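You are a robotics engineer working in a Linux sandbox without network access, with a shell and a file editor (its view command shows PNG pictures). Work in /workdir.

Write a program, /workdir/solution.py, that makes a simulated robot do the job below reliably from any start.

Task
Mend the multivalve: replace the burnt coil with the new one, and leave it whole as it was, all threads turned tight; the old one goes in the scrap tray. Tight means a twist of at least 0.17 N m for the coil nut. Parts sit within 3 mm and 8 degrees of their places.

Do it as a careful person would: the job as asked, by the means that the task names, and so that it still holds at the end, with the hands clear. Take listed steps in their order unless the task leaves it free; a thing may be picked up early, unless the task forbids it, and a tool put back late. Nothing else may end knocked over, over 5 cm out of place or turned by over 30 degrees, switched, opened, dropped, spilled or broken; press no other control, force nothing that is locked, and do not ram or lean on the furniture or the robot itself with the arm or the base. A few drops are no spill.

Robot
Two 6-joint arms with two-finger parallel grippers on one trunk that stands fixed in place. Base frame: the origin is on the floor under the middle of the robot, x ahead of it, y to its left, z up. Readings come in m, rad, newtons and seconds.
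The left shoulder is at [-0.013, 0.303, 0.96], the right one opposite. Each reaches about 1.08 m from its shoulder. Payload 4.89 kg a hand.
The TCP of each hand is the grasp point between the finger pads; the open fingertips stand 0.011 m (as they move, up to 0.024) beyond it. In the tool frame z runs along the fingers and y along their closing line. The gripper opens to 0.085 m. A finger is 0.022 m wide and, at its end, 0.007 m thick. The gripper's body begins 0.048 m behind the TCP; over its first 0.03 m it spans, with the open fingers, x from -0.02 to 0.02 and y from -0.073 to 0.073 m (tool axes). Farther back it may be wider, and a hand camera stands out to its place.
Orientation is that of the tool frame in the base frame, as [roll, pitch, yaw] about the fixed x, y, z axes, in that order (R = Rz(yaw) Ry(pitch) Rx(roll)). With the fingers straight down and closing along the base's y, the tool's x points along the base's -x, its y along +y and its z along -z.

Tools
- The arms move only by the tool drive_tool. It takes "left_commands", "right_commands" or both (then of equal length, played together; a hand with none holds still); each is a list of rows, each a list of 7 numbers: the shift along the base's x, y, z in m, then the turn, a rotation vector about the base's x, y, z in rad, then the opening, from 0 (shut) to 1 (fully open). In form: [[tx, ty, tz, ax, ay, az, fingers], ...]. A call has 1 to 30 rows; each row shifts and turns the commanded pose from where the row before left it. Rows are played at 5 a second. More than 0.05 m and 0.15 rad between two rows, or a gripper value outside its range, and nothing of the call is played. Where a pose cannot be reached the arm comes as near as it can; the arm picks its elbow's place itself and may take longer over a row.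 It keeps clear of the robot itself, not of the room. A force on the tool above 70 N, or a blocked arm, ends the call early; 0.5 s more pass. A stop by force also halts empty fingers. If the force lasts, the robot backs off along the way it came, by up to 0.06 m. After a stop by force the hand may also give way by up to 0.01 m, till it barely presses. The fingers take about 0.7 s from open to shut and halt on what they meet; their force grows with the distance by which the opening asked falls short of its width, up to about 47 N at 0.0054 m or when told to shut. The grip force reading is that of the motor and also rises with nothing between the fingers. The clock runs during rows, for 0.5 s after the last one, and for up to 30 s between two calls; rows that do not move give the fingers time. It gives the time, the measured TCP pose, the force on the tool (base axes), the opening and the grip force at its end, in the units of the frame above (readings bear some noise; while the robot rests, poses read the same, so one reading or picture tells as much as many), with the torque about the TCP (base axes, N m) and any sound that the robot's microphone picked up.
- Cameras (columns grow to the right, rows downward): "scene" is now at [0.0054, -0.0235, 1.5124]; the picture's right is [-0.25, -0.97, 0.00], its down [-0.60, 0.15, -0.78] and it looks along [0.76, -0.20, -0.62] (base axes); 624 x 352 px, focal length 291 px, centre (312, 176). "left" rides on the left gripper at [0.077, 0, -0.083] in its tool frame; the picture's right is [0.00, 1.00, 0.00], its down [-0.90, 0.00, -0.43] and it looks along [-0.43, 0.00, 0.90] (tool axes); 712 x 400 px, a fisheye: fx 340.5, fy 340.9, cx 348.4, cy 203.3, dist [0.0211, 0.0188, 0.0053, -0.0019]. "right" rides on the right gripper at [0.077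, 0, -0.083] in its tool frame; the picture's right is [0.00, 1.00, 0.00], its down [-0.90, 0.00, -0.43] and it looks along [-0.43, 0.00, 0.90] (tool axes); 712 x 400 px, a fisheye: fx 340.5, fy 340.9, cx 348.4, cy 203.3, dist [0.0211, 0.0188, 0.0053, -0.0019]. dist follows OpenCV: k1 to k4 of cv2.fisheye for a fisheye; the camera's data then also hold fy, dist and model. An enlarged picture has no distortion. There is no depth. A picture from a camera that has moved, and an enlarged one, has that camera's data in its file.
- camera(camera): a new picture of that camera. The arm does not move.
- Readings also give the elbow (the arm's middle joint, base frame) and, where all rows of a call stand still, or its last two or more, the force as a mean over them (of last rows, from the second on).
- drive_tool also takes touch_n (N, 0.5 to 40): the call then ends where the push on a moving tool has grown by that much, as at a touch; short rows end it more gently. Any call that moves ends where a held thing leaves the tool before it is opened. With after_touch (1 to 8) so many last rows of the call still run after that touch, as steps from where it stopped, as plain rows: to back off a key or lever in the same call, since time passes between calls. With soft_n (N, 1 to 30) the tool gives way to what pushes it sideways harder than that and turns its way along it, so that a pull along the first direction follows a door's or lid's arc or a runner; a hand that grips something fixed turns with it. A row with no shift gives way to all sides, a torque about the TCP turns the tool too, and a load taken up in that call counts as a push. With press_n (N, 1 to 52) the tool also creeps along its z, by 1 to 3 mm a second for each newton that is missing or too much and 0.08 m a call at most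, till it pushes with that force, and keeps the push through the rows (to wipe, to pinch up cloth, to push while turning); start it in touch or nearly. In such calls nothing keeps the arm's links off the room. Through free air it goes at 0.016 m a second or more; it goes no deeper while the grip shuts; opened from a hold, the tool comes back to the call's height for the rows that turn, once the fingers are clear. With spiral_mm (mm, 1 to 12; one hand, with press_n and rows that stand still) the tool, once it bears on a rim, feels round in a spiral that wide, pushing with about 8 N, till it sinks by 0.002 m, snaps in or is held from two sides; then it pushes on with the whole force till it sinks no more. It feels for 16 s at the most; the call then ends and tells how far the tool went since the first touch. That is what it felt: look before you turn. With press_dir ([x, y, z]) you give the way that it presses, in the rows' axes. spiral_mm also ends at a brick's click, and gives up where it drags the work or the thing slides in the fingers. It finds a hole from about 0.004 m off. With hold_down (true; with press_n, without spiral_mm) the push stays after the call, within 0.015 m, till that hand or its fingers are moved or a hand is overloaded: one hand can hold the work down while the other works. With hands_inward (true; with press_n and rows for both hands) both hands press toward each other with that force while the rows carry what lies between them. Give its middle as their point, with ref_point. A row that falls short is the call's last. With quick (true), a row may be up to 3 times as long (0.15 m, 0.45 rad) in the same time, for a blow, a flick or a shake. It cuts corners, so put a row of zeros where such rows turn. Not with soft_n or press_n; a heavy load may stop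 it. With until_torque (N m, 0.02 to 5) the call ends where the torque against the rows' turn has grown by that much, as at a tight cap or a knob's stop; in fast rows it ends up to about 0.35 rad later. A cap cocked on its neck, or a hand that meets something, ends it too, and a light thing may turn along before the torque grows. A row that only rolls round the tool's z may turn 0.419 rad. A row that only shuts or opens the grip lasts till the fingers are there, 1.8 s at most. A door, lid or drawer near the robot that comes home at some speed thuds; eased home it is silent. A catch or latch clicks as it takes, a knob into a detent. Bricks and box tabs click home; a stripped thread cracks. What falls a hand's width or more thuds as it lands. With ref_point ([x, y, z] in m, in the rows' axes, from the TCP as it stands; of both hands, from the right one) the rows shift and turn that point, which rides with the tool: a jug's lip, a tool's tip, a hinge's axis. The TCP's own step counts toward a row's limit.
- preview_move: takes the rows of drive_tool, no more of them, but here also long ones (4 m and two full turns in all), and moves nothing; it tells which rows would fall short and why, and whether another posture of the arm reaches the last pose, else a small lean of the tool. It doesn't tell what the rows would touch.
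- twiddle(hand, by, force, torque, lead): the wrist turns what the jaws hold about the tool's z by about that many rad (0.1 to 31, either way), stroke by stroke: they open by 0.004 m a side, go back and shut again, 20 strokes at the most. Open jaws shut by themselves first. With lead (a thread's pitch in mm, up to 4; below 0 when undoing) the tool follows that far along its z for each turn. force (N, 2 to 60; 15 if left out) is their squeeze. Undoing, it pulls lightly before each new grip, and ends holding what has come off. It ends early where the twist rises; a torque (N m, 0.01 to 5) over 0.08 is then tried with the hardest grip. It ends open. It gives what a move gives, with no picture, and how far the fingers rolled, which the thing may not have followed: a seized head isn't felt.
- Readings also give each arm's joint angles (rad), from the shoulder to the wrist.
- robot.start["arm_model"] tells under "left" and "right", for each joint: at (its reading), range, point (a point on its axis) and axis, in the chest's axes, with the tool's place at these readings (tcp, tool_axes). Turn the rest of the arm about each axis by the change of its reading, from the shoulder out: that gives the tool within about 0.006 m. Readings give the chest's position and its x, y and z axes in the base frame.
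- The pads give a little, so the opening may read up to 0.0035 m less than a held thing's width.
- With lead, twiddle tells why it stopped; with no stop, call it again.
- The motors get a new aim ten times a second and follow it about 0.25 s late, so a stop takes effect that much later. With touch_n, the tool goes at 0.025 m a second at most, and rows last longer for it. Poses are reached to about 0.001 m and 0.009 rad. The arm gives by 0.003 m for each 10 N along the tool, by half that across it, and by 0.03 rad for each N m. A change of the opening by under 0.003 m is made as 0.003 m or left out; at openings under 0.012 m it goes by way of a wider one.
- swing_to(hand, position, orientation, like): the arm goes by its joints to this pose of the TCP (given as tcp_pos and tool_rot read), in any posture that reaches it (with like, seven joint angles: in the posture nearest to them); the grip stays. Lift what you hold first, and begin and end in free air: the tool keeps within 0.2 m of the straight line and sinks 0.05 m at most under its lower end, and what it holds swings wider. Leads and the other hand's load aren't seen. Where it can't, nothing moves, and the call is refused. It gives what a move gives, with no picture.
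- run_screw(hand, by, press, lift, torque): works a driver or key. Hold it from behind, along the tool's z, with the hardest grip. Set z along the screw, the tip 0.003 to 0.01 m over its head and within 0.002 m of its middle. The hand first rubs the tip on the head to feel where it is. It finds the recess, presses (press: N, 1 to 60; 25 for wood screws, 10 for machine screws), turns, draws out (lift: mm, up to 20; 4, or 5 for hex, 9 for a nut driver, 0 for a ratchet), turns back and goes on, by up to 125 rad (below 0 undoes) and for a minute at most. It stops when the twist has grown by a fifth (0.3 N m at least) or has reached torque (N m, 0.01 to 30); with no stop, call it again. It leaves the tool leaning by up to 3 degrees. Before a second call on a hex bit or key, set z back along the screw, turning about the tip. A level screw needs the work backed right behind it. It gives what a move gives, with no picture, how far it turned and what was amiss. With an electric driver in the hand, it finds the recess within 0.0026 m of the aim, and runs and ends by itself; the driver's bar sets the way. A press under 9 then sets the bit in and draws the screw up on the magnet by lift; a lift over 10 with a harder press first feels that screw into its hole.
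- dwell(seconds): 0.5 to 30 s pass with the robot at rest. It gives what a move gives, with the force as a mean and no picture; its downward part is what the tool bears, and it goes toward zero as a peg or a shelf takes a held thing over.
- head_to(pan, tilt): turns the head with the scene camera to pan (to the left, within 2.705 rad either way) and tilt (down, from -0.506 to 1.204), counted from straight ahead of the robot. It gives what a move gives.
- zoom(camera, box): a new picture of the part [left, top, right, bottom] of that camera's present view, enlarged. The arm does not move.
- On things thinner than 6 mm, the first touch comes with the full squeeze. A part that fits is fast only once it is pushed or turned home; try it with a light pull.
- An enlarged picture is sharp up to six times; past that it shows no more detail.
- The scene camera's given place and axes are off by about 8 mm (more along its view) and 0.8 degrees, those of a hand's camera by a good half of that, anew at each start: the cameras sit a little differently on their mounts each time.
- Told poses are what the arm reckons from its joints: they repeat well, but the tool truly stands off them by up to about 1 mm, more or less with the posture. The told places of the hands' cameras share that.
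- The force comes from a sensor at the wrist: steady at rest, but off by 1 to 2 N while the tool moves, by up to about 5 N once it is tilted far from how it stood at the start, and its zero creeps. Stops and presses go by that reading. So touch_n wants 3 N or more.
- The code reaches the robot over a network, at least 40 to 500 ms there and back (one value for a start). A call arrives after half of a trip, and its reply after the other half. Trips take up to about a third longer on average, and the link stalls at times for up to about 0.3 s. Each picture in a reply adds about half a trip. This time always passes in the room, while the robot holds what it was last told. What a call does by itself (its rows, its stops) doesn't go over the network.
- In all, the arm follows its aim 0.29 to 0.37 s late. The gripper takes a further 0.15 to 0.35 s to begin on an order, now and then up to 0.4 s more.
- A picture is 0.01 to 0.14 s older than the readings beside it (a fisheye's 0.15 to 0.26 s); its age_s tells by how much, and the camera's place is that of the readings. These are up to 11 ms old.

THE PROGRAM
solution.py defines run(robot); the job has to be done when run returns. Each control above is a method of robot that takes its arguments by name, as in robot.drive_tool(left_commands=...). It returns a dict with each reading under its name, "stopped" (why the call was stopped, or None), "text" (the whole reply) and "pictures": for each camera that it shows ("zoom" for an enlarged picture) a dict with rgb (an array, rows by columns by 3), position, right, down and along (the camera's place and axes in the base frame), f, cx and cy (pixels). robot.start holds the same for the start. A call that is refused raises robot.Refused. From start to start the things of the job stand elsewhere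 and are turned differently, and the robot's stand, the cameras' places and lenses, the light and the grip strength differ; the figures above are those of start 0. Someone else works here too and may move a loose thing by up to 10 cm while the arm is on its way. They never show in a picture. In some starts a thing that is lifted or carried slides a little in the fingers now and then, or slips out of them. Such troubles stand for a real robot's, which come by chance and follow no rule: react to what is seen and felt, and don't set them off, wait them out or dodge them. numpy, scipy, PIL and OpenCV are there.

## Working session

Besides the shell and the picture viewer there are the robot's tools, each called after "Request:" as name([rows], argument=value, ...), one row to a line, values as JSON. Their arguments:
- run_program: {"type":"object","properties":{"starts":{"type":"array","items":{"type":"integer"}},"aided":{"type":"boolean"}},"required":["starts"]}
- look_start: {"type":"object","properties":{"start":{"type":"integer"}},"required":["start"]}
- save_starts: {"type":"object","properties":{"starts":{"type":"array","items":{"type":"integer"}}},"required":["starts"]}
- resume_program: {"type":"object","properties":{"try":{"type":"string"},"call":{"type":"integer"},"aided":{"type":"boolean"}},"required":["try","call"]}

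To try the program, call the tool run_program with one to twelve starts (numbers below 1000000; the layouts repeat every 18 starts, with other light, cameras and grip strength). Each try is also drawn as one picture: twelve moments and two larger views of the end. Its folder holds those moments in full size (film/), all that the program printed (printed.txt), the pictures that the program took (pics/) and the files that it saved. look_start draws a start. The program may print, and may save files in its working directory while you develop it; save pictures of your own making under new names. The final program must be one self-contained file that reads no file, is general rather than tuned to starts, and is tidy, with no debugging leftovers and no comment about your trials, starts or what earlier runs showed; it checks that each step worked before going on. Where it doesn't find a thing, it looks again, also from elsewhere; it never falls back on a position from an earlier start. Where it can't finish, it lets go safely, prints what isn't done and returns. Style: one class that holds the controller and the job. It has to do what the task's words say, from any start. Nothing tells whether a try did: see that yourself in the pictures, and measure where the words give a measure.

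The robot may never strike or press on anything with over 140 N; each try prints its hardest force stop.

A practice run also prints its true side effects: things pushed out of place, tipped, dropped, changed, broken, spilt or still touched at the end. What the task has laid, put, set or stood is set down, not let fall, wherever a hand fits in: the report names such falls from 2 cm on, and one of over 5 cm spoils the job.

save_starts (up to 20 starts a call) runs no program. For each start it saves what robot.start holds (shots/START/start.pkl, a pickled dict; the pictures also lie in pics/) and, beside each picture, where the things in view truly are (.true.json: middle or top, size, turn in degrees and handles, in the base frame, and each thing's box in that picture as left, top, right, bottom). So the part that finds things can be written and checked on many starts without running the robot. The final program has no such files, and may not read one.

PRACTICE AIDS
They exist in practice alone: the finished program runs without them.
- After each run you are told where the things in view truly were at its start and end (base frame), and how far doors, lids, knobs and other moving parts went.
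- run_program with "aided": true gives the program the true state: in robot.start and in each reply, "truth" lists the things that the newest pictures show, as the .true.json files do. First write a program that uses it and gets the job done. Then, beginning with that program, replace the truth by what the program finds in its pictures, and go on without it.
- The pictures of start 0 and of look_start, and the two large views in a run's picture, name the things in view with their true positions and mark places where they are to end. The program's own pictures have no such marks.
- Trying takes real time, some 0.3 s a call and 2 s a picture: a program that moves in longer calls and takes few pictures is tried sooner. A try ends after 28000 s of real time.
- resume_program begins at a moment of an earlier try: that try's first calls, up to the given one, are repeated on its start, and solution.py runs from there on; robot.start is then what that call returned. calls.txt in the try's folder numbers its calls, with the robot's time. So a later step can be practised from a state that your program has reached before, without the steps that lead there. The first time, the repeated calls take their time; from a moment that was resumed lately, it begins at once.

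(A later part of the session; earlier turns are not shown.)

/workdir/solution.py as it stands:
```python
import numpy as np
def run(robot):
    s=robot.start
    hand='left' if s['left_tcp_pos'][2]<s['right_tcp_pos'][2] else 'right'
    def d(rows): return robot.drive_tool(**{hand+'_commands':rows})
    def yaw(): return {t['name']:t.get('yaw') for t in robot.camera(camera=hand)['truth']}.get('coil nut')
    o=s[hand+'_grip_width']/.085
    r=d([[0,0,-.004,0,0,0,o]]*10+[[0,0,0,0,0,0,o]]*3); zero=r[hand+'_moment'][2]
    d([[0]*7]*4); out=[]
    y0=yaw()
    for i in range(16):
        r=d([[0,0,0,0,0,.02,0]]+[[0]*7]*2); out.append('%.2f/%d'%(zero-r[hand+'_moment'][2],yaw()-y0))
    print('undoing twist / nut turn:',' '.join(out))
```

```bash
cd /workdir && cp old/solution_final1.py solution.py; for r in 024_start44 024_start42 025_start51; do echo == $r; grep -B8 -A24 '^TORQUE_UP' runs/$r/log.txt | awk '/^PLAN/{exit} {print}' | cut -c1-140 | sed 's/  */ /g'; grep -A30 '^TORQUE_UP' runs/$r/log.txt | grep "see#.* nut" | head -1 | cut -c1-150; done
```

```text
== 024_start44
 see#66 nut 0.53 [697.7 402.8 870.7] d [-0.0 -0.3 0.0] ax [0.017 0.010 1.000] ERR [-0.3 -0.2 -1.3] tilt 0 yaw 9.0 0.4s
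GRASP nut t=710
 712.1 n1 [0.3 0.1 -1.4] at [698.8 403.3 889.8] [2.685 0.004] F [-0.4 0.9 0.0] Mz -0.02 w 36.3 g 0 {'touch_n': 5}
 713.4 n2 [-0.7 -0.5 0.7] at [697.6 402.6 890.9] [2.685 -0.000] F [-0.2 0.8 -0.1] Mz -0.05 w 36.3 g 0 
 714.7 n2 [0.5 0.2 -0.4] at [697.6 402.6 890.9] [2.685 -0.000] F [-0.4 0.7 -0.4] Mz -0.06 w 36.3 g 0 
 716.6 n2 [0.0 0.0 0.0] at [698.1 402.6 890.7] [2.685 0.000] F [-0.6 1.0 -0.2] Mz -0.02 w 24.3 g 19 
 STOP stopped in row 24 (left hand): the torque grew by 
 723.5 n24 [0.0 0.0 -0.9] at [697.9 402.6 890.1] [-1.754 -0.005] F [-0.5 0.9 0.2] Mz -0.08 w 24.9 g 20 {'until_torque': 0.13}
TORQUE_UP t=724
 725.2 n2 [0.0 0.0 0.0] at [697.9 402.6 890.1] [-1.753 -0.005] F [-0.8 0.6 0.5] Mz -0.02 w 24.9 g 39 
 727.1 n5 [0.0 0.0 0.0] at [697.9 402.6 890.1] [-1.784 -0.005] F [1.2 0.6 0.5] Mz 0.07 w 24.9 g 39 
 729.0 n5 [0.0 0.0 0.0] at [697.9 402.6 890.1] [-1.824 -0.005] F [0.2 0.7 0.0] Mz 0.08 w 24.9 g 39 
 730.9 n5 [0.0 0.0 0.0] at [697.9 402.6 890.1] [-1.863 -0.005] F [0.0 0.8 0.2] Mz 0.12 w 24.9 g 39 
 732.8 n5 [0.0 0.0 0.0] at [697.9 402.6 890.0] [-1.903 -0.007] F [0.8 0.7 0.1] Mz 0.11 w 24.9 g 40 
 734.7 n5 [0.0 0.0 0.0] at [697.9 402.7 890.0] [-1.943 -0.007] F [1.1 0.9 0.0] Mz 0.09 w 24.9 g 40 
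 736.6 n5 [0.0 0.0 0.0] at [697.9 402.7 890.0] [-1.983 -0.007] F [-1.5 0.7 1.3] Mz 0.18 w 24.9 g 40 
 738.5 n5 [0.0 0.0 0.0] at [697.9 402.7 889.9] [-2.025 -0.007] F [-1.4 0.8 1.3] Mz 0.17 w 24.9 g 40 
 740.4 n5 [0.0 0.0 0.0] at [697.9 402.7 889.9] [-2.065 -0.007] F [-1.3 0.4 0.8] Mz 0.10 w 24.9 g 41 
 742.3 n5 [0.0 0.0 0.0] at [697.9 402.7 889.9] [-2.109 -0.009] F [0.4 0.5 0.1] Mz 0.07 w 24.9 g 40 
 744.2 n5 [0.0 0.0 0.0] at [697.9 402.7 889.9] [-2.149 -0.009] F [-0.2 1.0 0.9] Mz 0.02 w 24.9 g 40 
 746.1 n5 [0.0 0.0 0.0] at [697.9 402.7 889.9] [-2.191 -0.009] F [-0.9 0.5 0.2] Mz -0.05 w 24.3 g 39 
 748.0 n5 [0.0 0.0 0.0] at [697.9 402.7 889.9] [-2.227 -0.008] F [-0.6 0.8 0.4] Mz -0.11 w 24.3 g 39 
 749.9 n5 [0.0 0.0 0.0] at [697.8 402.7 889.8] [-2.271 -0.008] F [-0.9 0.9 0.8] Mz -0.09 w 24.0 g 37 
 751.8 n5 [0.0 0.0 0.0] at [697.8 402.7 889.8] [-2.311 -0.008] F [-1.2 0.6 1.6] Mz -0.11 w 24.0 g 37 
 753.7 n5 [0.0 0.0 0.0] at [697.8 402.7 889.8] [-2.352 -0.009] F [0.1 0.8 0.6] Mz -0.19 w 23.7 g 36 
 755.6 n5 [0.0 0.0 0.0] at [697.8 402.7 889.9] [-2.388 -0.010] F [0.3 1.1 0.5] Mz -0.05 w 23.1 g 34 
 757.5 n5 [0.0 0.0 0.0] at [697.8 402.7 889.9] [-2.423 -0.011] F [0.2 0.6 0.5] Mz 0.11 w 23.1 g 34 
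 759.4 n5 [0.0 0.0 0.0] at [697.8 402.7 889.8] [-2.459 -0.011] F [-0.2 1.1 1.0] Mz 0.28 w 23.1 g 35 
 761.3 n5 [0.0 0.0 0.0] at [697.9 402.8 889.8] [-2.497 -0.005] F [-0.2 0.7 0.7] Mz 0.33 w 23.7 g 35 
 763.0 n2 [0.0 0.0 0.0] at [697.9 402.8 889.8] [-2.508 -0.005] F [0.0 0.4 0.6] Mz -0.03 w 36.3 g 0 
    see#67 nut 0.51 [697.8 403.0 870.4] d [-0.0 0.1 0.5] ax [0.014 -0.009 1.000] ERR [-0.2 -0.0 -0.6] tilt 0 yaw 107.0 0.4s
== 024_start42
 670.6 n2 [0.0 0.0 0.0] at [880.8 293.3 886.8] [-1.999 0.002] F [0.7 0.4 0.0] Mz -0.01 w 36.4 g 0 
 674.0 n13 [0.0 0.0 0.0] at [881.0 293.4 886.2] [2.510 0.003] F [-0.1 0.3 0.0] Mz 0.02 w 36.4 g 0 
 see#68 nut 0.53 [881.1 293.4 866.1] d [0.1 -0.0 0.2] ax [-0.001 0.015 1.000] ERR [0.1 1.4 0.1] tilt 0 yaw -92.0 0.5s
GRASP nut t=674
 675.9 n1 [0.3 -0.1 -0.3] at [881.0 293.3 886.3] [2.509 0.002] F [0.0 0.1 0.2] Mz 0.02 w 36.4 g 0 {'touch_n': 5}
 677.3 n2 [0.0 0.0 0.0] at [881.0 293.4 886.3] [2.509 0.002] F [0.2 0.1 0.0] Mz 0.02 w 24.5 g 21 
 STOP stopped in row 24 (left hand): the torque grew by 
 684.0 n24 [0.0 0.0 -0.9] at [881.1 293.4 885.5] [-1.929 0.003] F [-0.1 0.9 0.8] Mz 0.00 w 24.5 g 20 {'until_torque': 0.13}
TORQUE_UP t=684
 685.8 n2 [0.0 0.0 0.0] at [881.1 293.5 885.5] [-1.927 0.003] F [-0.5 0.7 0.6] Mz 0.06 w 24.5 g 40 
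 687.6 n5 [0.0 0.0 0.0] at [881.1 293.5 885.5] [-1.966 0.003] F [1.9 0.2 0.1] Mz 0.12 w 24.5 g 40 
 689.4 n5 [0.0 0.0 0.0] at [881.1 293.4 885.5] [-2.006 0.004] F [-0.2 0.0 0.6] Mz 0.22 w 24.5 g 40 
 691.2 n5 [0.0 0.0 0.0] at [881.1 293.4 885.5] [-2.044 0.003] F [-0.5 0.4 0.2] Mz 0.25 w 24.5 g 40 
 693.0 n5 [0.0 0.0 0.0] at [881.1 293.5 885.5] [-2.083 0.003] F [0.9 -0.2 -0.4] Mz 0.19 w 24.8 g 42 
 694.8 n5 [0.0 0.0 0.0] at [881.2 293.5 885.4] [-2.126 0.004] F [0.6 -0.2 0.9] Mz 0.23 w 24.8 g 42 
 696.6 n5 [0.0 0.0 0.0] at [881.2 293.5 885.4] [-2.166 0.004] F [0.1 0.3 1.1] Mz 0.23 w 24.8 g 41 
 698.5 n5 [0.0 0.0 0.0] at [881.2 293.5 885.4] [-2.207 0.002] F [0.9 -0.1 0.2] Mz 0.14 w 24.8 g 42 
 700.0 n2 [0.0 0.0 0.0] at [881.2 293.6 885.4] [-2.207 0.002] F [0.1 0.0 0.3] Mz 0.02 w 36.7 g 0 
    see#69 nut 0.51 [881.1 293.3 865.1] d [-0.2 -0.4 -0.1] ax [0.001 0.001 1.000] ERR [0.1 1.3 -0.9] tilt 0 yaw 6.0 0.5s
== 025_start51
 see#74 nut 0.59 [815.6 235.6 877.7] d [-0.1 0.5 0.1] ax [-0.001 0.003 1.000] ERR [-0.4 -0.4 -0.3] tilt 0 yaw 39.0 0.4s
GRASP nut t=712
 713.2 n1 [-0.5 -0.1 -0.4] at [816.8 235.8 898.0] [2.434 0.003] F [0.0 0.2 -0.2] Mz 0.01 w 35.6 g 0 {'touch_n': 5}
 714.3 n2 [-0.5 -0.1 -0.5] at [815.7 235.5 896.9] [2.434 0.003] F [-0.5 0.3 -0.2] Mz 0.01 w 35.6 g 0 
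 715.5 n2 [0.6 0.2 0.6] at [816.0 236.1 897.5] [2.439 -0.002] F [-0.4 0.2 0.9] Mz 0.01 w 35.6 g 0 
 717.0 n2 [0.0 0.0 0.0] at [815.7 235.8 897.8] [2.439 -0.000] F [-3.8 -0.4 1.0] Mz 0.03 w 24.5 g 18 
 STOP stopped in row 24 (left hand): the torque grew by 
 723.5 n24 [0.0 0.0 -0.9] at [815.9 235.7 897.0] [-1.941 -0.000] F [0.5 0.4 0.4] Mz -0.02 w 24.5 g 19 {'until_torque': 0.13}
TORQUE_UP t=724
 725.4 n2 [0.0 0.0 0.0] at [816.0 235.7 897.0] [-1.940 -0.000] F [-1.6 0.5 1.5] Mz 0.07 w 24.5 g 38 
 727.1 n5 [0.0 0.0 0.0] at [815.9 235.7 897.0] [-1.978 0.000] F [0.9 0.3 0.2] Mz 0.15 w 24.5 g 38 
 728.8 n5 [0.0 0.0 0.0] at [815.9 235.6 897.0] [-2.016 -0.000] F [0.2 0.0 0.3] Mz 0.18 w 24.5 g 39 
 730.5 n5 [0.0 0.0 0.0] at [816.0 235.6 897.0] [-2.053 0.000] F [-1.0 0.3 1.3] Mz 0.25 w 24.5 g 39 
 732.2 n5 [0.0 0.0 0.0] at [816.0 235.7 897.0] [-2.091 -0.002] F [0.6 -0.1 0.5] Mz 0.25 w 24.5 g 38 
 734.0 n5 [0.0 0.0 0.0] at [816.0 235.8 896.9] [-2.133 -0.002] F [0.3 0.4 0.3] Mz 0.22 w 24.8 g 39 
 735.7 n5 [0.0 0.0 0.0] at [816.0 235.8 896.9] [-2.171 -0.002] F [-0.9 0.5 1.8] Mz 0.25 w 24.8 g 40 
 737.4 n5 [0.0 0.0 0.0] at [816.1 235.8 896.9] [-2.215 -0.002] F [1.5 0.3 0.2] Mz 0.18 w 24.8 g 39 
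 739.1 n5 [0.0 0.0 0.0] at [816.1 235.8 896.8] [-2.253 -0.002] F [-1.0 0.8 1.6] Mz 0.25 w 24.8 g 40 
 740.8 n5 [0.0 0.0 0.0] at [816.1 235.8 896.8] [-2.294 -0.003] F [1.1 0.2 0.6] Mz 0.10 w 24.8 g 39 
 742.4 n2 [0.0 0.0 0.0] at [816.1 235.8 896.8] [-2.302 -0.003] F [0.0 0.4 0.7] Mz 0.00 w 36.7 g 0 
    see#75 nut 0.47 [816.1 235.6 877.3] d [-0.4 -0.7 0.6] ax [0.005 0.008 1.000] ERR [0.1 -0.4 0.3] tilt 0 yaw 139.0 0.4s
```

```bash
cd /workdir && md5sum solution.py old/solution_final1.py && wc -l solution.py && ls && ls dev && cat dev/build.sh dev/ev.sh
```

```text
322e1d115df73935e68175b44ecd6f3b  solution.py
322e1d115df73935e68175b44ecd6f3b  old/solution_final1.py
1220 solution.py
__pycache__
dev
old
pics
runs
shots
solution.py
src
start0
a.png
b.png
base.py
build.sh
colstat.py
e1.py
e2.py
e3.py
e4.py
e5.py
e6.py
e7.py
e8.py
e9.py
ev.sh
knobs.pkl
mont.py
plan_test.py
rings.py
show.py
t1.py
t10.py
t11.py
t12.py
t13.py
t14.py
t15.py
t16.py
t17.py
t18.py
t19.py
t2.py
t20.py
t21.py
t22.py
t3.py
t4.py
t5.py
t6.py
t7.py
t8.py
t9.py
truth.py
vis.py
x_drop.py
x_flip.py
x_move.py
cd /workdir
if [ "$1" = final ]; then cat src/a_vision.py src/b_job.py > solution.py; else cat src/a_vision.py src/b_job.py src/c_debug.py $1 > solution.py; fi
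python3 -m py_compile solution.py && wc -l solution.py
for r in /workdir/runs/$1_start*; do echo "== $(basename $r)"; grep -n 'MOVED\|SEARCH\|!!\|left the tool\|DROP\|thud' $r/log.txt | cut -c1-${2:-150}; done
```

```bash
cd /workdir && sed -n 1,520p solution.py
```

```text
"""Mends the multivalve: swaps its burnt coil for the new one, with one arm and its hand camera.

Lengths are in m, angles in rad. The tool's orientation is given as (yaw, lean): it points
straight down at lean 0, and its fingertips swing toward the heading `yaw` as lean grows.
"""
from collections import namedtuple

import cv2
import numpy as np
from scipy.optimize import least_squares
from scipy.spatial.transform import Rotation

UP = np.array([0., 0., 1.])
FLAT = np.array([1., 1., 0.])

# A part is a body of revolution. radius, height: the cylinder that is gripped. foot: its widest
# radius. hang: from that cylinder's middle to the underside. seat: the underside's height over
# the desk when fitted. top, underside: the round edges seen from that end, as (radius, depth).
# colour: hue, its tolerance, least and most saturation, least and most value.
Part = namedtuple('Part', 'name radius height foot hang seat top underside colour')
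KNOB = ((.0135, 0), (.015, .0015), (.015, .0163))
BORE = ((.00835, 0), (.007, .00135))
LID = Part('lid', .015, .0163, .058, .0722, .062, KNOB, KNOB, (0, 180, 0, .45, 0, .75))
NUT = Part('nut', .0125, .012, .0125, .006, .107,
           ((.00435, 0), (.0115, 0), (.0125, .001), (.0125, .012)),
           ((.00435, .001), (.00535, 0), (.0125, 0), (.0125, .011)), (45, 27, .15, 1, .15, 1))
COLLAR = Part('collar', .0145, .009, .0145, .0045, .098,
              BORE + ((.0135, 0), (.0145, .001), (.0145, .009)),
              BORE + ((.0145, 0), (.0145, 0), (.0145, .008)), (0, 180, 0, .3, .3, 1))
COIL = Part('new coil', .016, .03, .016, .015, .068,
            BORE + ((.015, 0), (.016, .001), (.01615, .005), (.01615, .026), (.016, .0297)),
            BORE + ((.016, 0), (.016, 0), (.01615, .0037), (.01615, .025), (.016, .029)),
            (225, 35, .27, 1, .1, 1))
BURNT = COIL._replace(name='burnt coil', colour=(0, 180, 0, .62, 0, .55))
Pose = namedtuple('Pose', 'score middle axis')

PITCH = .00125            # of the coil nut's thread
TIGHT = .3                # N m aimed at; the job asks for 0.17
LID_TOP = .126            # over the desk, with the lid on
POST_TOP = .115
TRAY_HALF = (.054, .044)  # of the tray's rim
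TRAY_RIM, TRAY_FLOOR = .025, .004
CELL = .005               # of the desk map
TALL = .27                # what is not known to be lower counts as this tall
TIPS = .0238              # fingertips beyond the TCP when holding a part
WRIST_BEHIND = .242       # from the TCP back to the wrist
WRIST_LINK = .1           # from there on to the wrist's bend
WRIST_ASIDE = .134        # from there sideways to the forearm
ARM_LENGTH = .808         # from there to the shoulder, with the elbow nearly straight
LEANS = (-1.05, .66)      # how far the hand can lean over the desk; its camera limits one way
WORKSPACE = (np.array([.6, 0, .76]), .9)  # middle and reach of the desk-high area that is searched
LENS_AXES = ('right', 'down', 'along')
HOLDS = np.mgrid[-.008:.0085:.001, -.003:.0042:.0005].reshape(2, -1)  # across and up the pads

# What stands on the valve's base: x (away from the post), y, top and radius.
VALVE = ((0, 0, .012, .085), (0, 0, .068, .06),
         (.0196, .0125, .075, .014), (.0155, -.0215, .077, .008))
# Spheres (x, y, z in the tool frame, radius) round the fingers, gripper, camera and wrist.
HAND = np.array([(0, .027, .01, .01), (0, -.027, .01, .01), (0, .036, -.022, .014),
                 (0, -.036, -.022, .014), (0, .045, -.062, .022), (0, -.045, -.062, .022),
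                 (0, 0, -.085, .036), (0, 0, -.13, .04), (0, 0, -.18, .044), (0, 0, -.242, .052),
                 (.077, 0, -.087, .02), (.055, 0, -.115, .02)])
# Corners of a finger's pad and of its links, counted from the tip of its gripping face.
FINGER = .001 * np.array([[(12, -1, 2), (12, 9, 2), (12, -1, -45), (12, 19, -40)],
                          [(14, 1, -42), (14, 21, -42), (20, 1, -75), (21, 42, -72)]])


def unit(v):
    return v / (np.linalg.norm(v, axis=-1, keepdims=True) + 1e-12)


def wrap(angle, period=2 * np.pi):
    return (angle + period / 2) % period - period / 2


def level(angle):
    """The level unit vector with this heading."""
    return np.stack([np.cos(angle), np.sin(angle), 0 * angle], -1)


def apart(a, b):
    """Distance as seen from above."""
    return np.linalg.norm((a - b)[..., :2], axis=-1)


def tool_axes(yaw, lean):
    """The tool's x, y and z as columns."""
    yaw, lean = np.broadcast_arrays(yaw, lean)
    ahead, c, s = level(yaw), np.cos(lean)[..., None], np.sin(lean)[..., None]
    return np.stack([-c * ahead - s * UP, level(yaw + np.pi / 2), s * ahead - c * UP], -1)


def any_way():
    """Axes spread over all the ways in which a part may stand, lean or lie."""
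    return [np.cos(tilt) * UP + np.sin(tilt) * level(step * index) for tilt, step, count in
            ((0, 0., 1), (.55, 1.05, 6), (1.05, .63, 10), (1.57, .39, 8)) for index in range(count)]


def breadth(part, cosine):
    """The part's size along a line that makes this cosine with its axis."""
    cosine = np.abs(cosine)
    sine = np.sqrt(np.maximum(1 - cosine**2, 0))
    return (cosine > .15) * cosine * part.height + (sine > .15) * sine * 2 * part.radius


def stance(axis):
    """For a held part's axis in the tool frame: the lean that sets it down as nearly upright as
    the hand can, and the quarter turns by which it is then off upright."""
    quarters = np.array([0, 1, -1, 2])
    leans = wrap(np.arctan2(-axis[..., :1], -axis[..., 2:]) - quarters * np.pi / 2)
    best = np.argmax((leans > LEANS[0]) & (leans < LEANS[1]), -1)
    lean = np.take_along_axis(leans, best[..., None], -1)[..., 0]
    endwise = np.abs(axis[..., 1]) > .7
    return lean * (np.abs(lean) > .02) * ~endwise, np.where(endwise, 1, np.abs(quarters[best]))


def plane(centre, reach, step):
    """A level square grid of points round centre."""
    ticks = np.arange(-round(reach / step), round(reach / step) + 1) * step
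    return centre + np.stack(np.meshgrid(ticks, ticks, [0.], indexing='ij'), -1)[:, :, 0]


def project(cam, points):
    d = points - cam['position']
    x, y, z = d @ cam['right'], d @ cam['down'], d @ cam['along']
    if cam.get('model') == 'fisheye':
        r = np.hypot(x, y) + 1e-12
        t = np.arctan2(r, z)
        scale = t * np.polyval(np.r_[cam['dist'][::-1], 1], t * t) / r
    else:
        scale = 1 / np.maximum(z, 1e-6)
    return np.stack([cam['cx'] + cam['f'] * scale * x,
                     cam['cy'] + cam.get('fy', cam['f']) * scale * y], -1)


def sample(image, pixels):
    """The image's values at a two-dimensional array of pixels; 0 outside it."""
    return cv2.remap(image, pixels.astype(np.float32), None, cv2.INTER_LINEAR)


def hsv(rgb):
    return cv2.cvtColor(cv2.GaussianBlur(rgb, (0, 0), 1).astype(np.float32) / 255, cv2.COLOR_RGB2HSV)


def coloured(rgb, hue, tolerance, palest, deepest, darkest=0, brightest=1):
    h, s, v = cv2.split(hsv(rgb))
    return np.float32((np.abs(wrap(h - hue, 360)) <= tolerance)
                      & (s >= palest) & (s <= deepest) & (v >= darkest) & (v <= brightest))


def edge_field(rgb):
    """Edges of about equal weight, as cosine and sine of twice their normal's angle."""
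    image = cv2.GaussianBlur(np.sqrt(rgb.astype(np.float32)) * 2, (0, 0), 1)
    gx, gy = cv2.Sobel(image, -1, 1, 0), cv2.Sobel(image, -1, 0, 1)
    c, s = (gx * gx - gy * gy).mean(2), (2 * gx * gy).mean(2)
    return np.dstack([c, s]) / (cv2.dilate(np.hypot(c, s), np.ones((5, 5))) + 2.25)[..., None]


def past_fingers(cam, tcp, axes, width):
    """1 where the picture shows the room, 0 on the hand's own fingers and on its border."""
    clear = np.zeros(cam['rgb'].shape[:2], np.float32)
    clear[6:-6, 6:-6] = 1
    for piece in FINGER + (0, width / 2, .025 - 1.9 * width**2):
        for corners in (piece, piece * (1, -1, 1)):
            pixels = project(cam, tcp + np.vstack([corners, corners * (-1, 1, 1)]) @ axes.T)
            cv2.fillConvexPoly(clear, cv2.convexHull(pixels.astype(np.int32)), 0)
    return clear


def peaks(score, size, least):
    """Indices of the local maxima, best first."""
    found = np.argwhere((score == cv2.dilate(score, np.ones((size, size)))) & (score > least))
    return sorted(map(tuple, found), key=lambda i: -score[i])


def outline_score(cam, field, part, middles, axes, count=32):
    """How well the part's outline lies on the picture's edges, for each of many poses."""
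    view = cam['position'] - middles
    along = np.sum(view * axes, -1, keepdims=True)
    side = view - along * axes
    aside = np.linalg.norm(side, axis=1, keepdims=True) + 1e-9
    slant, limb = np.arctan2(aside, np.abs(along)), np.arccos(np.minimum(part.radius / aside, 1))
    axes = np.where(along < 0, -axes, axes)
    frame = np.stack([unit(side), np.cross(axes, unit(side)), axes], 1)
    half = count // 2
    edges = np.where(along[..., None] < 0, part.underside, part.top).transpose(1, 2, 0)[..., None]
    lines = [(r, d, np.arange(count) * 2 * np.pi / count, .15 + .85 * np.cos(slant)) if d.max() < .003
             else (r, d, limb * np.linspace(-.9, .9, half), .7 * limb) for r, d in edges]
    lines.append((part.radius, np.linspace(.15, .9, half) * part.height,
                  limb * np.resize([-1, 1], half), np.sin(slant) * part.height / part.radius))
    radius, depth, angle, weight = np.concatenate([np.broadcast_arrays(*line) for line in lines], 2)
    c, s = np.cos(angle), np.sin(angle)
    points = np.stack([radius * c, radius * s, part.height / 2 - depth], -1) @ frame + middles[:, None]
    tangents = np.stack([-s, c, 0 * c], -1)
    tangents[:, -half:] = UP
    pixels = project(cam, points)
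    tx, ty = np.moveaxis(unit(project(cam, points + 1e-4 * tangents @ frame) - pixels), -1, 0)
    seen = sample(field, pixels)
    score = np.average(seen[..., 0] * (ty * ty - tx * tx) - seen[..., 1] * 2 * tx * ty, 1, weight)
    return score * np.where(along[:, 0] < 0, .9, 1)  # the plainer underside is easier to match


def rough_poses(cam, part, grid, depths, axes, by_colour=False):
    """Likely poses of the part, best first, on the lines of sight through the grid's points."""
    step = grid[1, 0, 0] - grid[0, 0, 0]
    pixel = np.linalg.norm(grid.mean((0, 1)) - cam['position']) / cam['f']
    field = edge_field(cam['rgb']) * np.atleast_3d(cam.get('clear', 1))
    field = cv2.GaussianBlur(field.astype(np.float32), (0, 0), step / pixel / 2)
    tried = np.ones(grid.shape[:2], bool)
    if by_colour:
        maps = np.dstack([coloured(cam['rgb'], *part.colour), np.linalg.norm(field, axis=2), field])
        share = sample(cv2.GaussianBlur(maps, (0, 0), part.radius / pixel / 2), project(cam, grid))
        curved = share[..., 1] - np.linalg.norm(share[..., 2:], axis=2)
        tried = (share[..., 0] > .2) & (curved > .07)
    found = []
    for depth in depths if tried.any() else ():
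        middles = grid + depth * unit(grid - cam['position'])
        batches = np.array_split(middles[tried], tried.sum() // 2000 + 1)
        for axis in axes:
            score = np.zeros(tried.shape, np.float32)
            score[tried] = np.hstack([outline_score(cam, field, part, b, axis, 20) for b in batches])
            found += [Pose(score[i], middles[i], axis) for i in peaks(score, 5, 0)[:6]]
    return sorted(found, key=lambda pose: -pose.score)


def specks(cam, part, grid):
    """Spots of about the part's size that stand out from plain surroundings, best first."""
    image = cv2.GaussianBlur(np.sqrt(cam['rgb'].astype(np.float32)), (0, 0), 1)
    contrast = np.linalg.norm(cv2.morphologyEx(image, cv2.MORPH_GRADIENT, np.ones((3, 3))), axis=2)
    contrast = 1 + sample((contrast - 1) * cam['clear'], project(cam, grid))
    r = apart(plane(0 * UP, 2.4 * part.radius, grid[1, 0, 0] - grid[0, 0, 0]), 0) / part.radius
    spot, ring = (cv2.filter2D(contrast, -1, mask / mask.sum()) for mask in (r < 1, abs(r - 2) < .4))
    score = spot / (ring + .1)
    return [Pose(score[i], grid[i], UP) for i in peaks(score, 15, 2)]


def colour_match(cam, part, pose):
    """1 where the part's own colour shows, less where glare or the mirrored desk may be hiding it,
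    and 0 where any other part has the blue of the new coil."""
    ring = unit(np.cross(pose.axis, np.random.default_rng(0).normal(size=(1, 60, 3))))
    pixels = project(cam, pose.middle + .75 * part.radius * ring)
    own, blue = (sample(coloured(cam['rgb'], *p.colour), pixels).mean() > .35 for p in (part, COIL))
    return 0 if blue and part != COIL else 1 if own else .7


def fit_part(cam, part, guess, span, depth, axes, tilt):
    """The part's best pose within span of guess sideways and depth along the line of sight."""
    distance = np.linalg.norm(guess - cam['position'])
    pixel = distance / cam['f']
    step = max(.0008 if len(axes) == 1 else .0014, 2.5 * pixel, span / 35)
    layer = distance * step / part.radius
    depths = np.arange(-round(depth / layer), round(depth / layer) + 1) * layer
    sharp = edge_field(cam['rgb'])
    fields = [cv2.GaussianBlur(sharp, (0, 0), blur) for blur in np.geomspace(.4 * step / pixel, .7, 4)]
    random = np.random.default_rng(0)
    found = []
    for _, middle, axis in rough_poses(cam, part, plane(guess, span, step), depths, axes)[:4]:
        ray = unit(middle - cam['position'])
        for sign in (1, -1) if part.top != part.underside else (1,):
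            mean, spread = np.r_[middle, sign * axis], np.zeros((6, 6))
            spread[:3, :3] = step**2 / 2 * np.eye(3) + min(depth, layer)**2 * np.outer(ray, ray)
            spread[3:, 3:] = tilt**2 * (np.eye(3) - np.outer(axis, axis))
            for field in [field for field in fields for _ in range(4)]:
                poses = random.multivariate_normal(mean, spread, 200, check_valid='ignore')
                scores = outline_score(cam, field, part, poses[:, :3], unit(poses[:, 3:]))
                best = poses[np.argsort(-scores)[:25]] - mean
                mean, spread = mean + best.mean(0), .25 * spread + .75 * best.T @ best / len(best)
            if abs((mean[2] - guess[2]) / ray[2]) < depth + .012:
                score = outline_score(cam, fields[-1], part, mean[None, :3], unit(mean[3:]), 64)[0]
                found.append(Pose(score - .04 * (sign < 0), mean[:3], unit(mean[3:])))
    for pose in sorted(found, key=lambda pose: -pose.score):
        match = colour_match(cam, part, pose)
        if match:
            return pose._replace(score=pose.score * match)
    return Pose(0, guess, UP)


def lettering(cam, middle):
    """The print on the near side of an upright coil, unrolled to one column for each degree."""
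    outward = level(np.radians(np.arange(360)))
    points = middle + COIL.radius * outward + np.linspace(.006, -.008, 48)[:, None, None] * UP
    grey = np.log(sample(cam['rgb'], project(cam, points)).mean(2) + 10)
    ink = cv2.morphologyEx(cv2.GaussianBlur(grey, (0, 0), .8), cv2.MORPH_TOPHAT, np.ones((9, 9)))
    return np.sqrt(ink) * np.clip(outward @ unit((cam['position'] - middle) * FLAT) - .55, 0, .3)


def turn_between(old, new):
    """The turn that lays the new lettering on the old, and how alike they then are (up to 1)."""
    old, new = (np.fft.fft2(ink - ink.mean(1, keepdims=True), norm='ortho') for ink in (old, new))
    likeness = np.fft.fft2(new * old.conj()).real.max(0) / np.linalg.norm(old) / np.linalg.norm(new)
    return wrap(np.radians(likeness.argmax())), likeness.max()


def valve_places(cam, centre, reach):
    """Places, best first, that look like a green base plate with the housing standing on it."""
    h, s, _ = cv2.split(hsv(cam['rgb']))
    green = (np.abs(h - 145) < 45) * np.clip(s * 8 - 1.2, 0, 1)
    grid = plane(centre, reach, .01)
    tried = cv2.blur(sample(green, project(cam, grid)), (15, 15)) > .08
    if not tried.any():
        return []
    local = plane(0 * UP, .11, .01).reshape(-1, 3)
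    seen = sample(green, project(cam, grid[tried][:, None] + local))
    shadow = (grid[tried] - cam['position']) * FLAT * .11 / (cam['position'][2] - centre[2] - .11)
    along = np.clip(shadow @ local.T / (np.sum(shadow**2, 1)[:, None] + 1e-9), 0, 1)
    gap = np.linalg.norm(local - along[..., None] * shadow[:, None], axis=-1)

    def share(region):
        return (seen * region).sum(1) / (region.sum(1) + 5)

    margins = [np.maximum(np.abs(local @ axis) - .08, np.abs(local @ np.cross(UP, axis)) - .07)
               for axis in level(np.arange(12) * np.pi / 12)]
    plates = [share((m < 0) & (gap > .06)) - 2 * share((m > .008) & (gap > .06)) for m in margins]
    score = np.zeros(tried.shape, np.float32)
    score[tried] = np.max(plates, 0) - share(gap < .045)
    return [grid[i] for i in peaks(score, 15, .15)]


def fit_tray(cams, centre, reach):
    """The red rectangular rim, with its floor below, that fits all the pictures best round centre."""
    grid = plane(centre, reach, .002)
    field, red, weight = 0, 0, 0
    for cam in cams:
        for depth in (0, TRAY_RIM - TRAY_FLOOR / 2):
            pixels = project(cam, grid - depth * UP)
            flat, clear = sample(cam['rgb'], pixels), sample(cam['clear'], pixels)
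            field += cv2.GaussianBlur(edge_field(flat) * clear[..., None], (0, 0), .8)
            red += coloured(flat, 0, 18, .3, 1) * clear
            weight += clear
    field, red = field / np.maximum(weight, len(cams) + 1)[..., None], red / (weight + .01)
    local = plane(0 * UP, .076, .002)

    def mean(image, region):
        return cv2.filter2D(image, -1, region / region.sum())

    found = []
    long, short = TRAY_HALF
    for yaw in np.arange(30) * np.pi / 30:
        a, b = local @ level(yaw), local @ level(yaw + np.pi / 2)
        edges = field @ np.float32([np.cos(2 * yaw), -np.sin(2 * yaw)])
        sides = [mean(edges, (abs(b - at) < .0015) & (abs(a) < long - .006)) for at in (-short, short)]
        sides += [mean(-edges, (abs(a - at) < .0015) & (abs(b) < short - .006)) for at in (-long, long)]
        inside = mean(red, (abs(a) < long - .004) & (abs(b) < short - .004))
        score = (np.mean(sides, 0) + np.min(sides, 0)) / 2 * np.minimum(inside / .8, 1)**2
        found.append(Pose(score.max(), grid.reshape(-1, 3)[score.argmax()], level(yaw)))
    return max(found, key=lambda pose: pose.score)


def height_bounds(cam, grid):
    """For each point of the desk, the height above which the picture shows bare wood behind."""
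    wood = sample(hsv(cam['rgb']), project(cam, plane(grid.mean((0, 1)), .25, .005))).reshape(-1, 3)
    wood = wood[(wood[:, 1] > .2) & (wood[:, 2] > .15)]
    heights = np.full(grid.shape[:2], TALL, np.float32)
    if len(wood) < 1000:
        return heights
    alike = np.abs(wrap(wood[:, :1] - np.arange(360), 360)) < 5
    hue = alike.sum(0).argmax()
    _, saturation, value = np.median(wood[alike[:, hue]], 0)
    mask = coloured(cam['rgb'], hue, 8, .55 * saturation, 1, .5 * value)
    mask = cv2.morphologyEx(mask, cv2.MORPH_OPEN, np.ones((5, 5)))
    for height in np.linspace(.26, 0, 14):
        if grid[0, 0, 2] + height < cam['position'][2] - .03:
            heights[sample(mask, project(cam, grid + height * UP)) > .5] = height
    return heights


def inside(mask):
    """For each cell of a desk map, its distance from the nearest cell outside the mask."""
    return np.minimum(cv2.distanceTransform(np.uint8(mask), cv2.DIST_L2, 5) * CELL, 1)


def before_desk(grid, bare):
    """The cells between the robot and the front edge of the desk, of which some were seen bare."""
    def hull(cells):
        corners = cv2.convexHull(np.int32(cells[:, ::-1]))
        return cv2.fillConvexPoly(np.zeros(bare.shape, np.uint8), corners, 1) > 0

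    _, labels, stats, _ = cv2.connectedComponentsWithStats(np.uint8(inside(bare) > .012))
    desk = np.argwhere(labels == 1 + stats[1:, cv2.CC_STAT_AREA].argmax())
    beside_robot = (np.array([[0, -2], [0, 2]]) - grid[0, 0, :2]) / CELL
    return hull(np.vstack([desk, beside_robot])) & ~hull(desk)


class Retry(Exception):
    """A step went wrong in a way that a fresh look and another attempt may put right."""


class Mender:
    """The controller and the job."""

    HOVER = .04  # the hand looks at a part from this far above its grasp
    SWING = 2.5  # the wrist winds this far either way when it turns the nut

    def __init__(self, robot):
        self.robot = robot
        self.readings = robot.start
        self.hand = 'left'
        self.opening = 1.
        self.mount = np.zeros(6)             # shift and turn of the hand camera off its told place
        self.valve = self.post = None        # the axes of the housing and of the coil, at desk height
        self.grid = self.heights = None      # map of the desk: how tall things may be at each point
        self.off_desk = None                 # the points of that map before the desk's edge
        self.berth = .03                     # how far what lies on tall things may jut out
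        self.tray = None                     # the pose of the scrap tray's rim
        self.label = None                    # the lettering round the burnt coil as it sat
        self.places = {}                     # where each part was last seen
        self.spins = {}                      # how far the hand has turned each part
        self.failed = []                     # yaw and lean of grasps that have just gone wrong
        self.held = self.load = None         # the part in the hand and its pose in the tool frame
        self.width = None                    # the opening at which it was gripped

    # ---- The job ----

    def run(self):
        steps = [('find the valve, the tray and the new coil', self.survey),
                 ('take the lid off', lambda: self.park(LID)),
                 ('find the post', self.find_post),
                 ('take the nut off', lambda: self.park(NUT)),
                 ('take the collar off', lambda: self.park(COLLAR)),
                 ('note which way the burnt coil faces', self.note_label),
                 ('put the burnt coil in the scrap tray', self.scrap),
                 ('fit the new coil', lambda: self.fit(COIL)),
                 ('turn the new coil the same way', self.match_label),
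                 ('fit the collar', lambda: self.fit(COLLAR)),
                 ('start the nut on its thread', lambda: self.fit(NUT)),
                 ('tighten the nut', self.tighten),
                 ('press the lid on', lambda: self.fit(LID)),
                 ('see that the burnt coil is still in the tray', self.check_scrap)]
        try:
            while steps:
                self.attempt(*steps[0])
                steps.pop(0)
            print('The multivalve is mended.')
        except (RuntimeError, self.robot.Refused) as error:
            print(f'Stopped: {error}. Not done:', '; '.join(name for name, _ in steps))
        for step in (('put down what is held', self.put_down), ('take the hand away', self.withdraw)):
            try:
                self.attempt(*step)
            except (RuntimeError, self.robot.Refused) as error:
                print(f'Not done: {step[0]} ({error})')

    @staticmethod
    def attempt(name, step):
        for _ in range(8):
            try:
                return step()
            except Retry as trouble:
                print(f'Trying again to {name}: {trouble}')
        raise RuntimeError(f'could not {name}')

    def survey(self):
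        """Finds the valve, calibrates the hand camera on its knob and maps the desk round it."""
        self.mount = np.zeros(6)
        knob = self.find_valve().middle
        heading = self.heading(knob)
        pictures, sightings = [], []
        for ahead, left, up, turn in ((-.16, .08, .17, -.15), (-.13, -.1, .17, .35),
                                      (0, 0, .05, -1.7), (0, 0, .05, 1.7), (0, 0, .05, 0)):
            position = knob + ahead * level(heading) + left * level(heading + np.pi / 2) + up * UP
            self.move(self.within_reach(position, heading + turn), heading + turn)
            seen = self.sight(LID, Pose(0, knob, UP), depth=.02, tilt=0, least=.3)
            if seen:
                sightings.append((seen.middle, self.eye()['position'], self.axes))
            elif up < .1:
                self.withdraw()
                raise Retry('the knob went out of sight')
            pictures.append(self.picture())
        knob = self.calibrate(sightings)
        self.open_to(.0425)
        self.go(knob + .05 * UP, heading)
        touched = self.move(knob - .02 * UP, pace=.0015, touch_n=4)
        lid_top = self.tcp[2] - .022
        self.move(self.tcp + self.HOVER * UP)
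        if not touched or abs(lid_top + LID.height / 2 - knob[2]) > .03:
            raise Retry('the fingers did not meet the lid')
        knob = self.calibrate(sightings, lid_top + LID.height / 2)
        self.valve = self.post = knob * FLAT + (lid_top - LID_TOP) * UP
        self.places = {LID: Pose(1, knob, UP)}
        self.map_desk([self.corrected(cam) for cam in pictures])

    def find_valve(self):
        """Tries the scene camera's candidates with the nearer hand; returns the knob's pose."""
        for pan in (None, 0, .7, -.7):
            cam = self.robot.start['pictures']['scene']
            if pan is not None:
                self.stow('left')
                self.stow('right')
                self.robot.head_to(pan=pan, tilt=.7)
                cam = self.robot.camera(camera='scene')['pictures']['scene']
            for place in valve_places(cam, *WORKSPACE)[:4]:
                distances = {side: apart(place, self.shoulder(side)) for side in ('left', 'right')}
                hand, idle = sorted(distances, key=distances.get)
                if not .35 < distances[hand] < 1:
                    continue
                self.stow(idle)
                self.hand = hand
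                heading = self.heading(place)
                self.open_to(.085)
                self.go(self.within_reach(place - .12 * level(heading) + .32 * UP, heading), heading)
                for closer in valve_places(self.picture(), place, .2)[:1]:
                    guess = Pose(0, closer + (LID.seat + LID.hang) * UP, UP)
                    knob = self.sight(LID, guess, span=.04, depth=.04, tilt=0)
                    if knob:
                        return knob
        raise RuntimeError('the valve is nowhere to be seen')

    def calibrate(self, sightings, height=None):
        """Finds the camera's mount that makes all sightings of the knob agree; returns its place."""
        def misses(x):
            turn = Rotation.from_rotvec(x[3:6]).as_matrix()
            return np.array([eye + axes @ (x[:3] + turn @ axes.T @ (seen - eye)) - x[6:]
                             for seen, eye, axes in sightings])

        def residuals(x):
            along = np.sum(misses(x) * unit(rays), 1, keepdims=True)
            return np.r_[(misses(x) - along * unit(rays)).ravel() / .0002,
                         along[:, 0] / (.0002 + .03 * np.sum(rays**2, 1)),
                         lens @ x[:3] / (.003, .003, .007), x[3:6] / .007,
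                         0 if height is None else (x[8] - height) / .0001]
```

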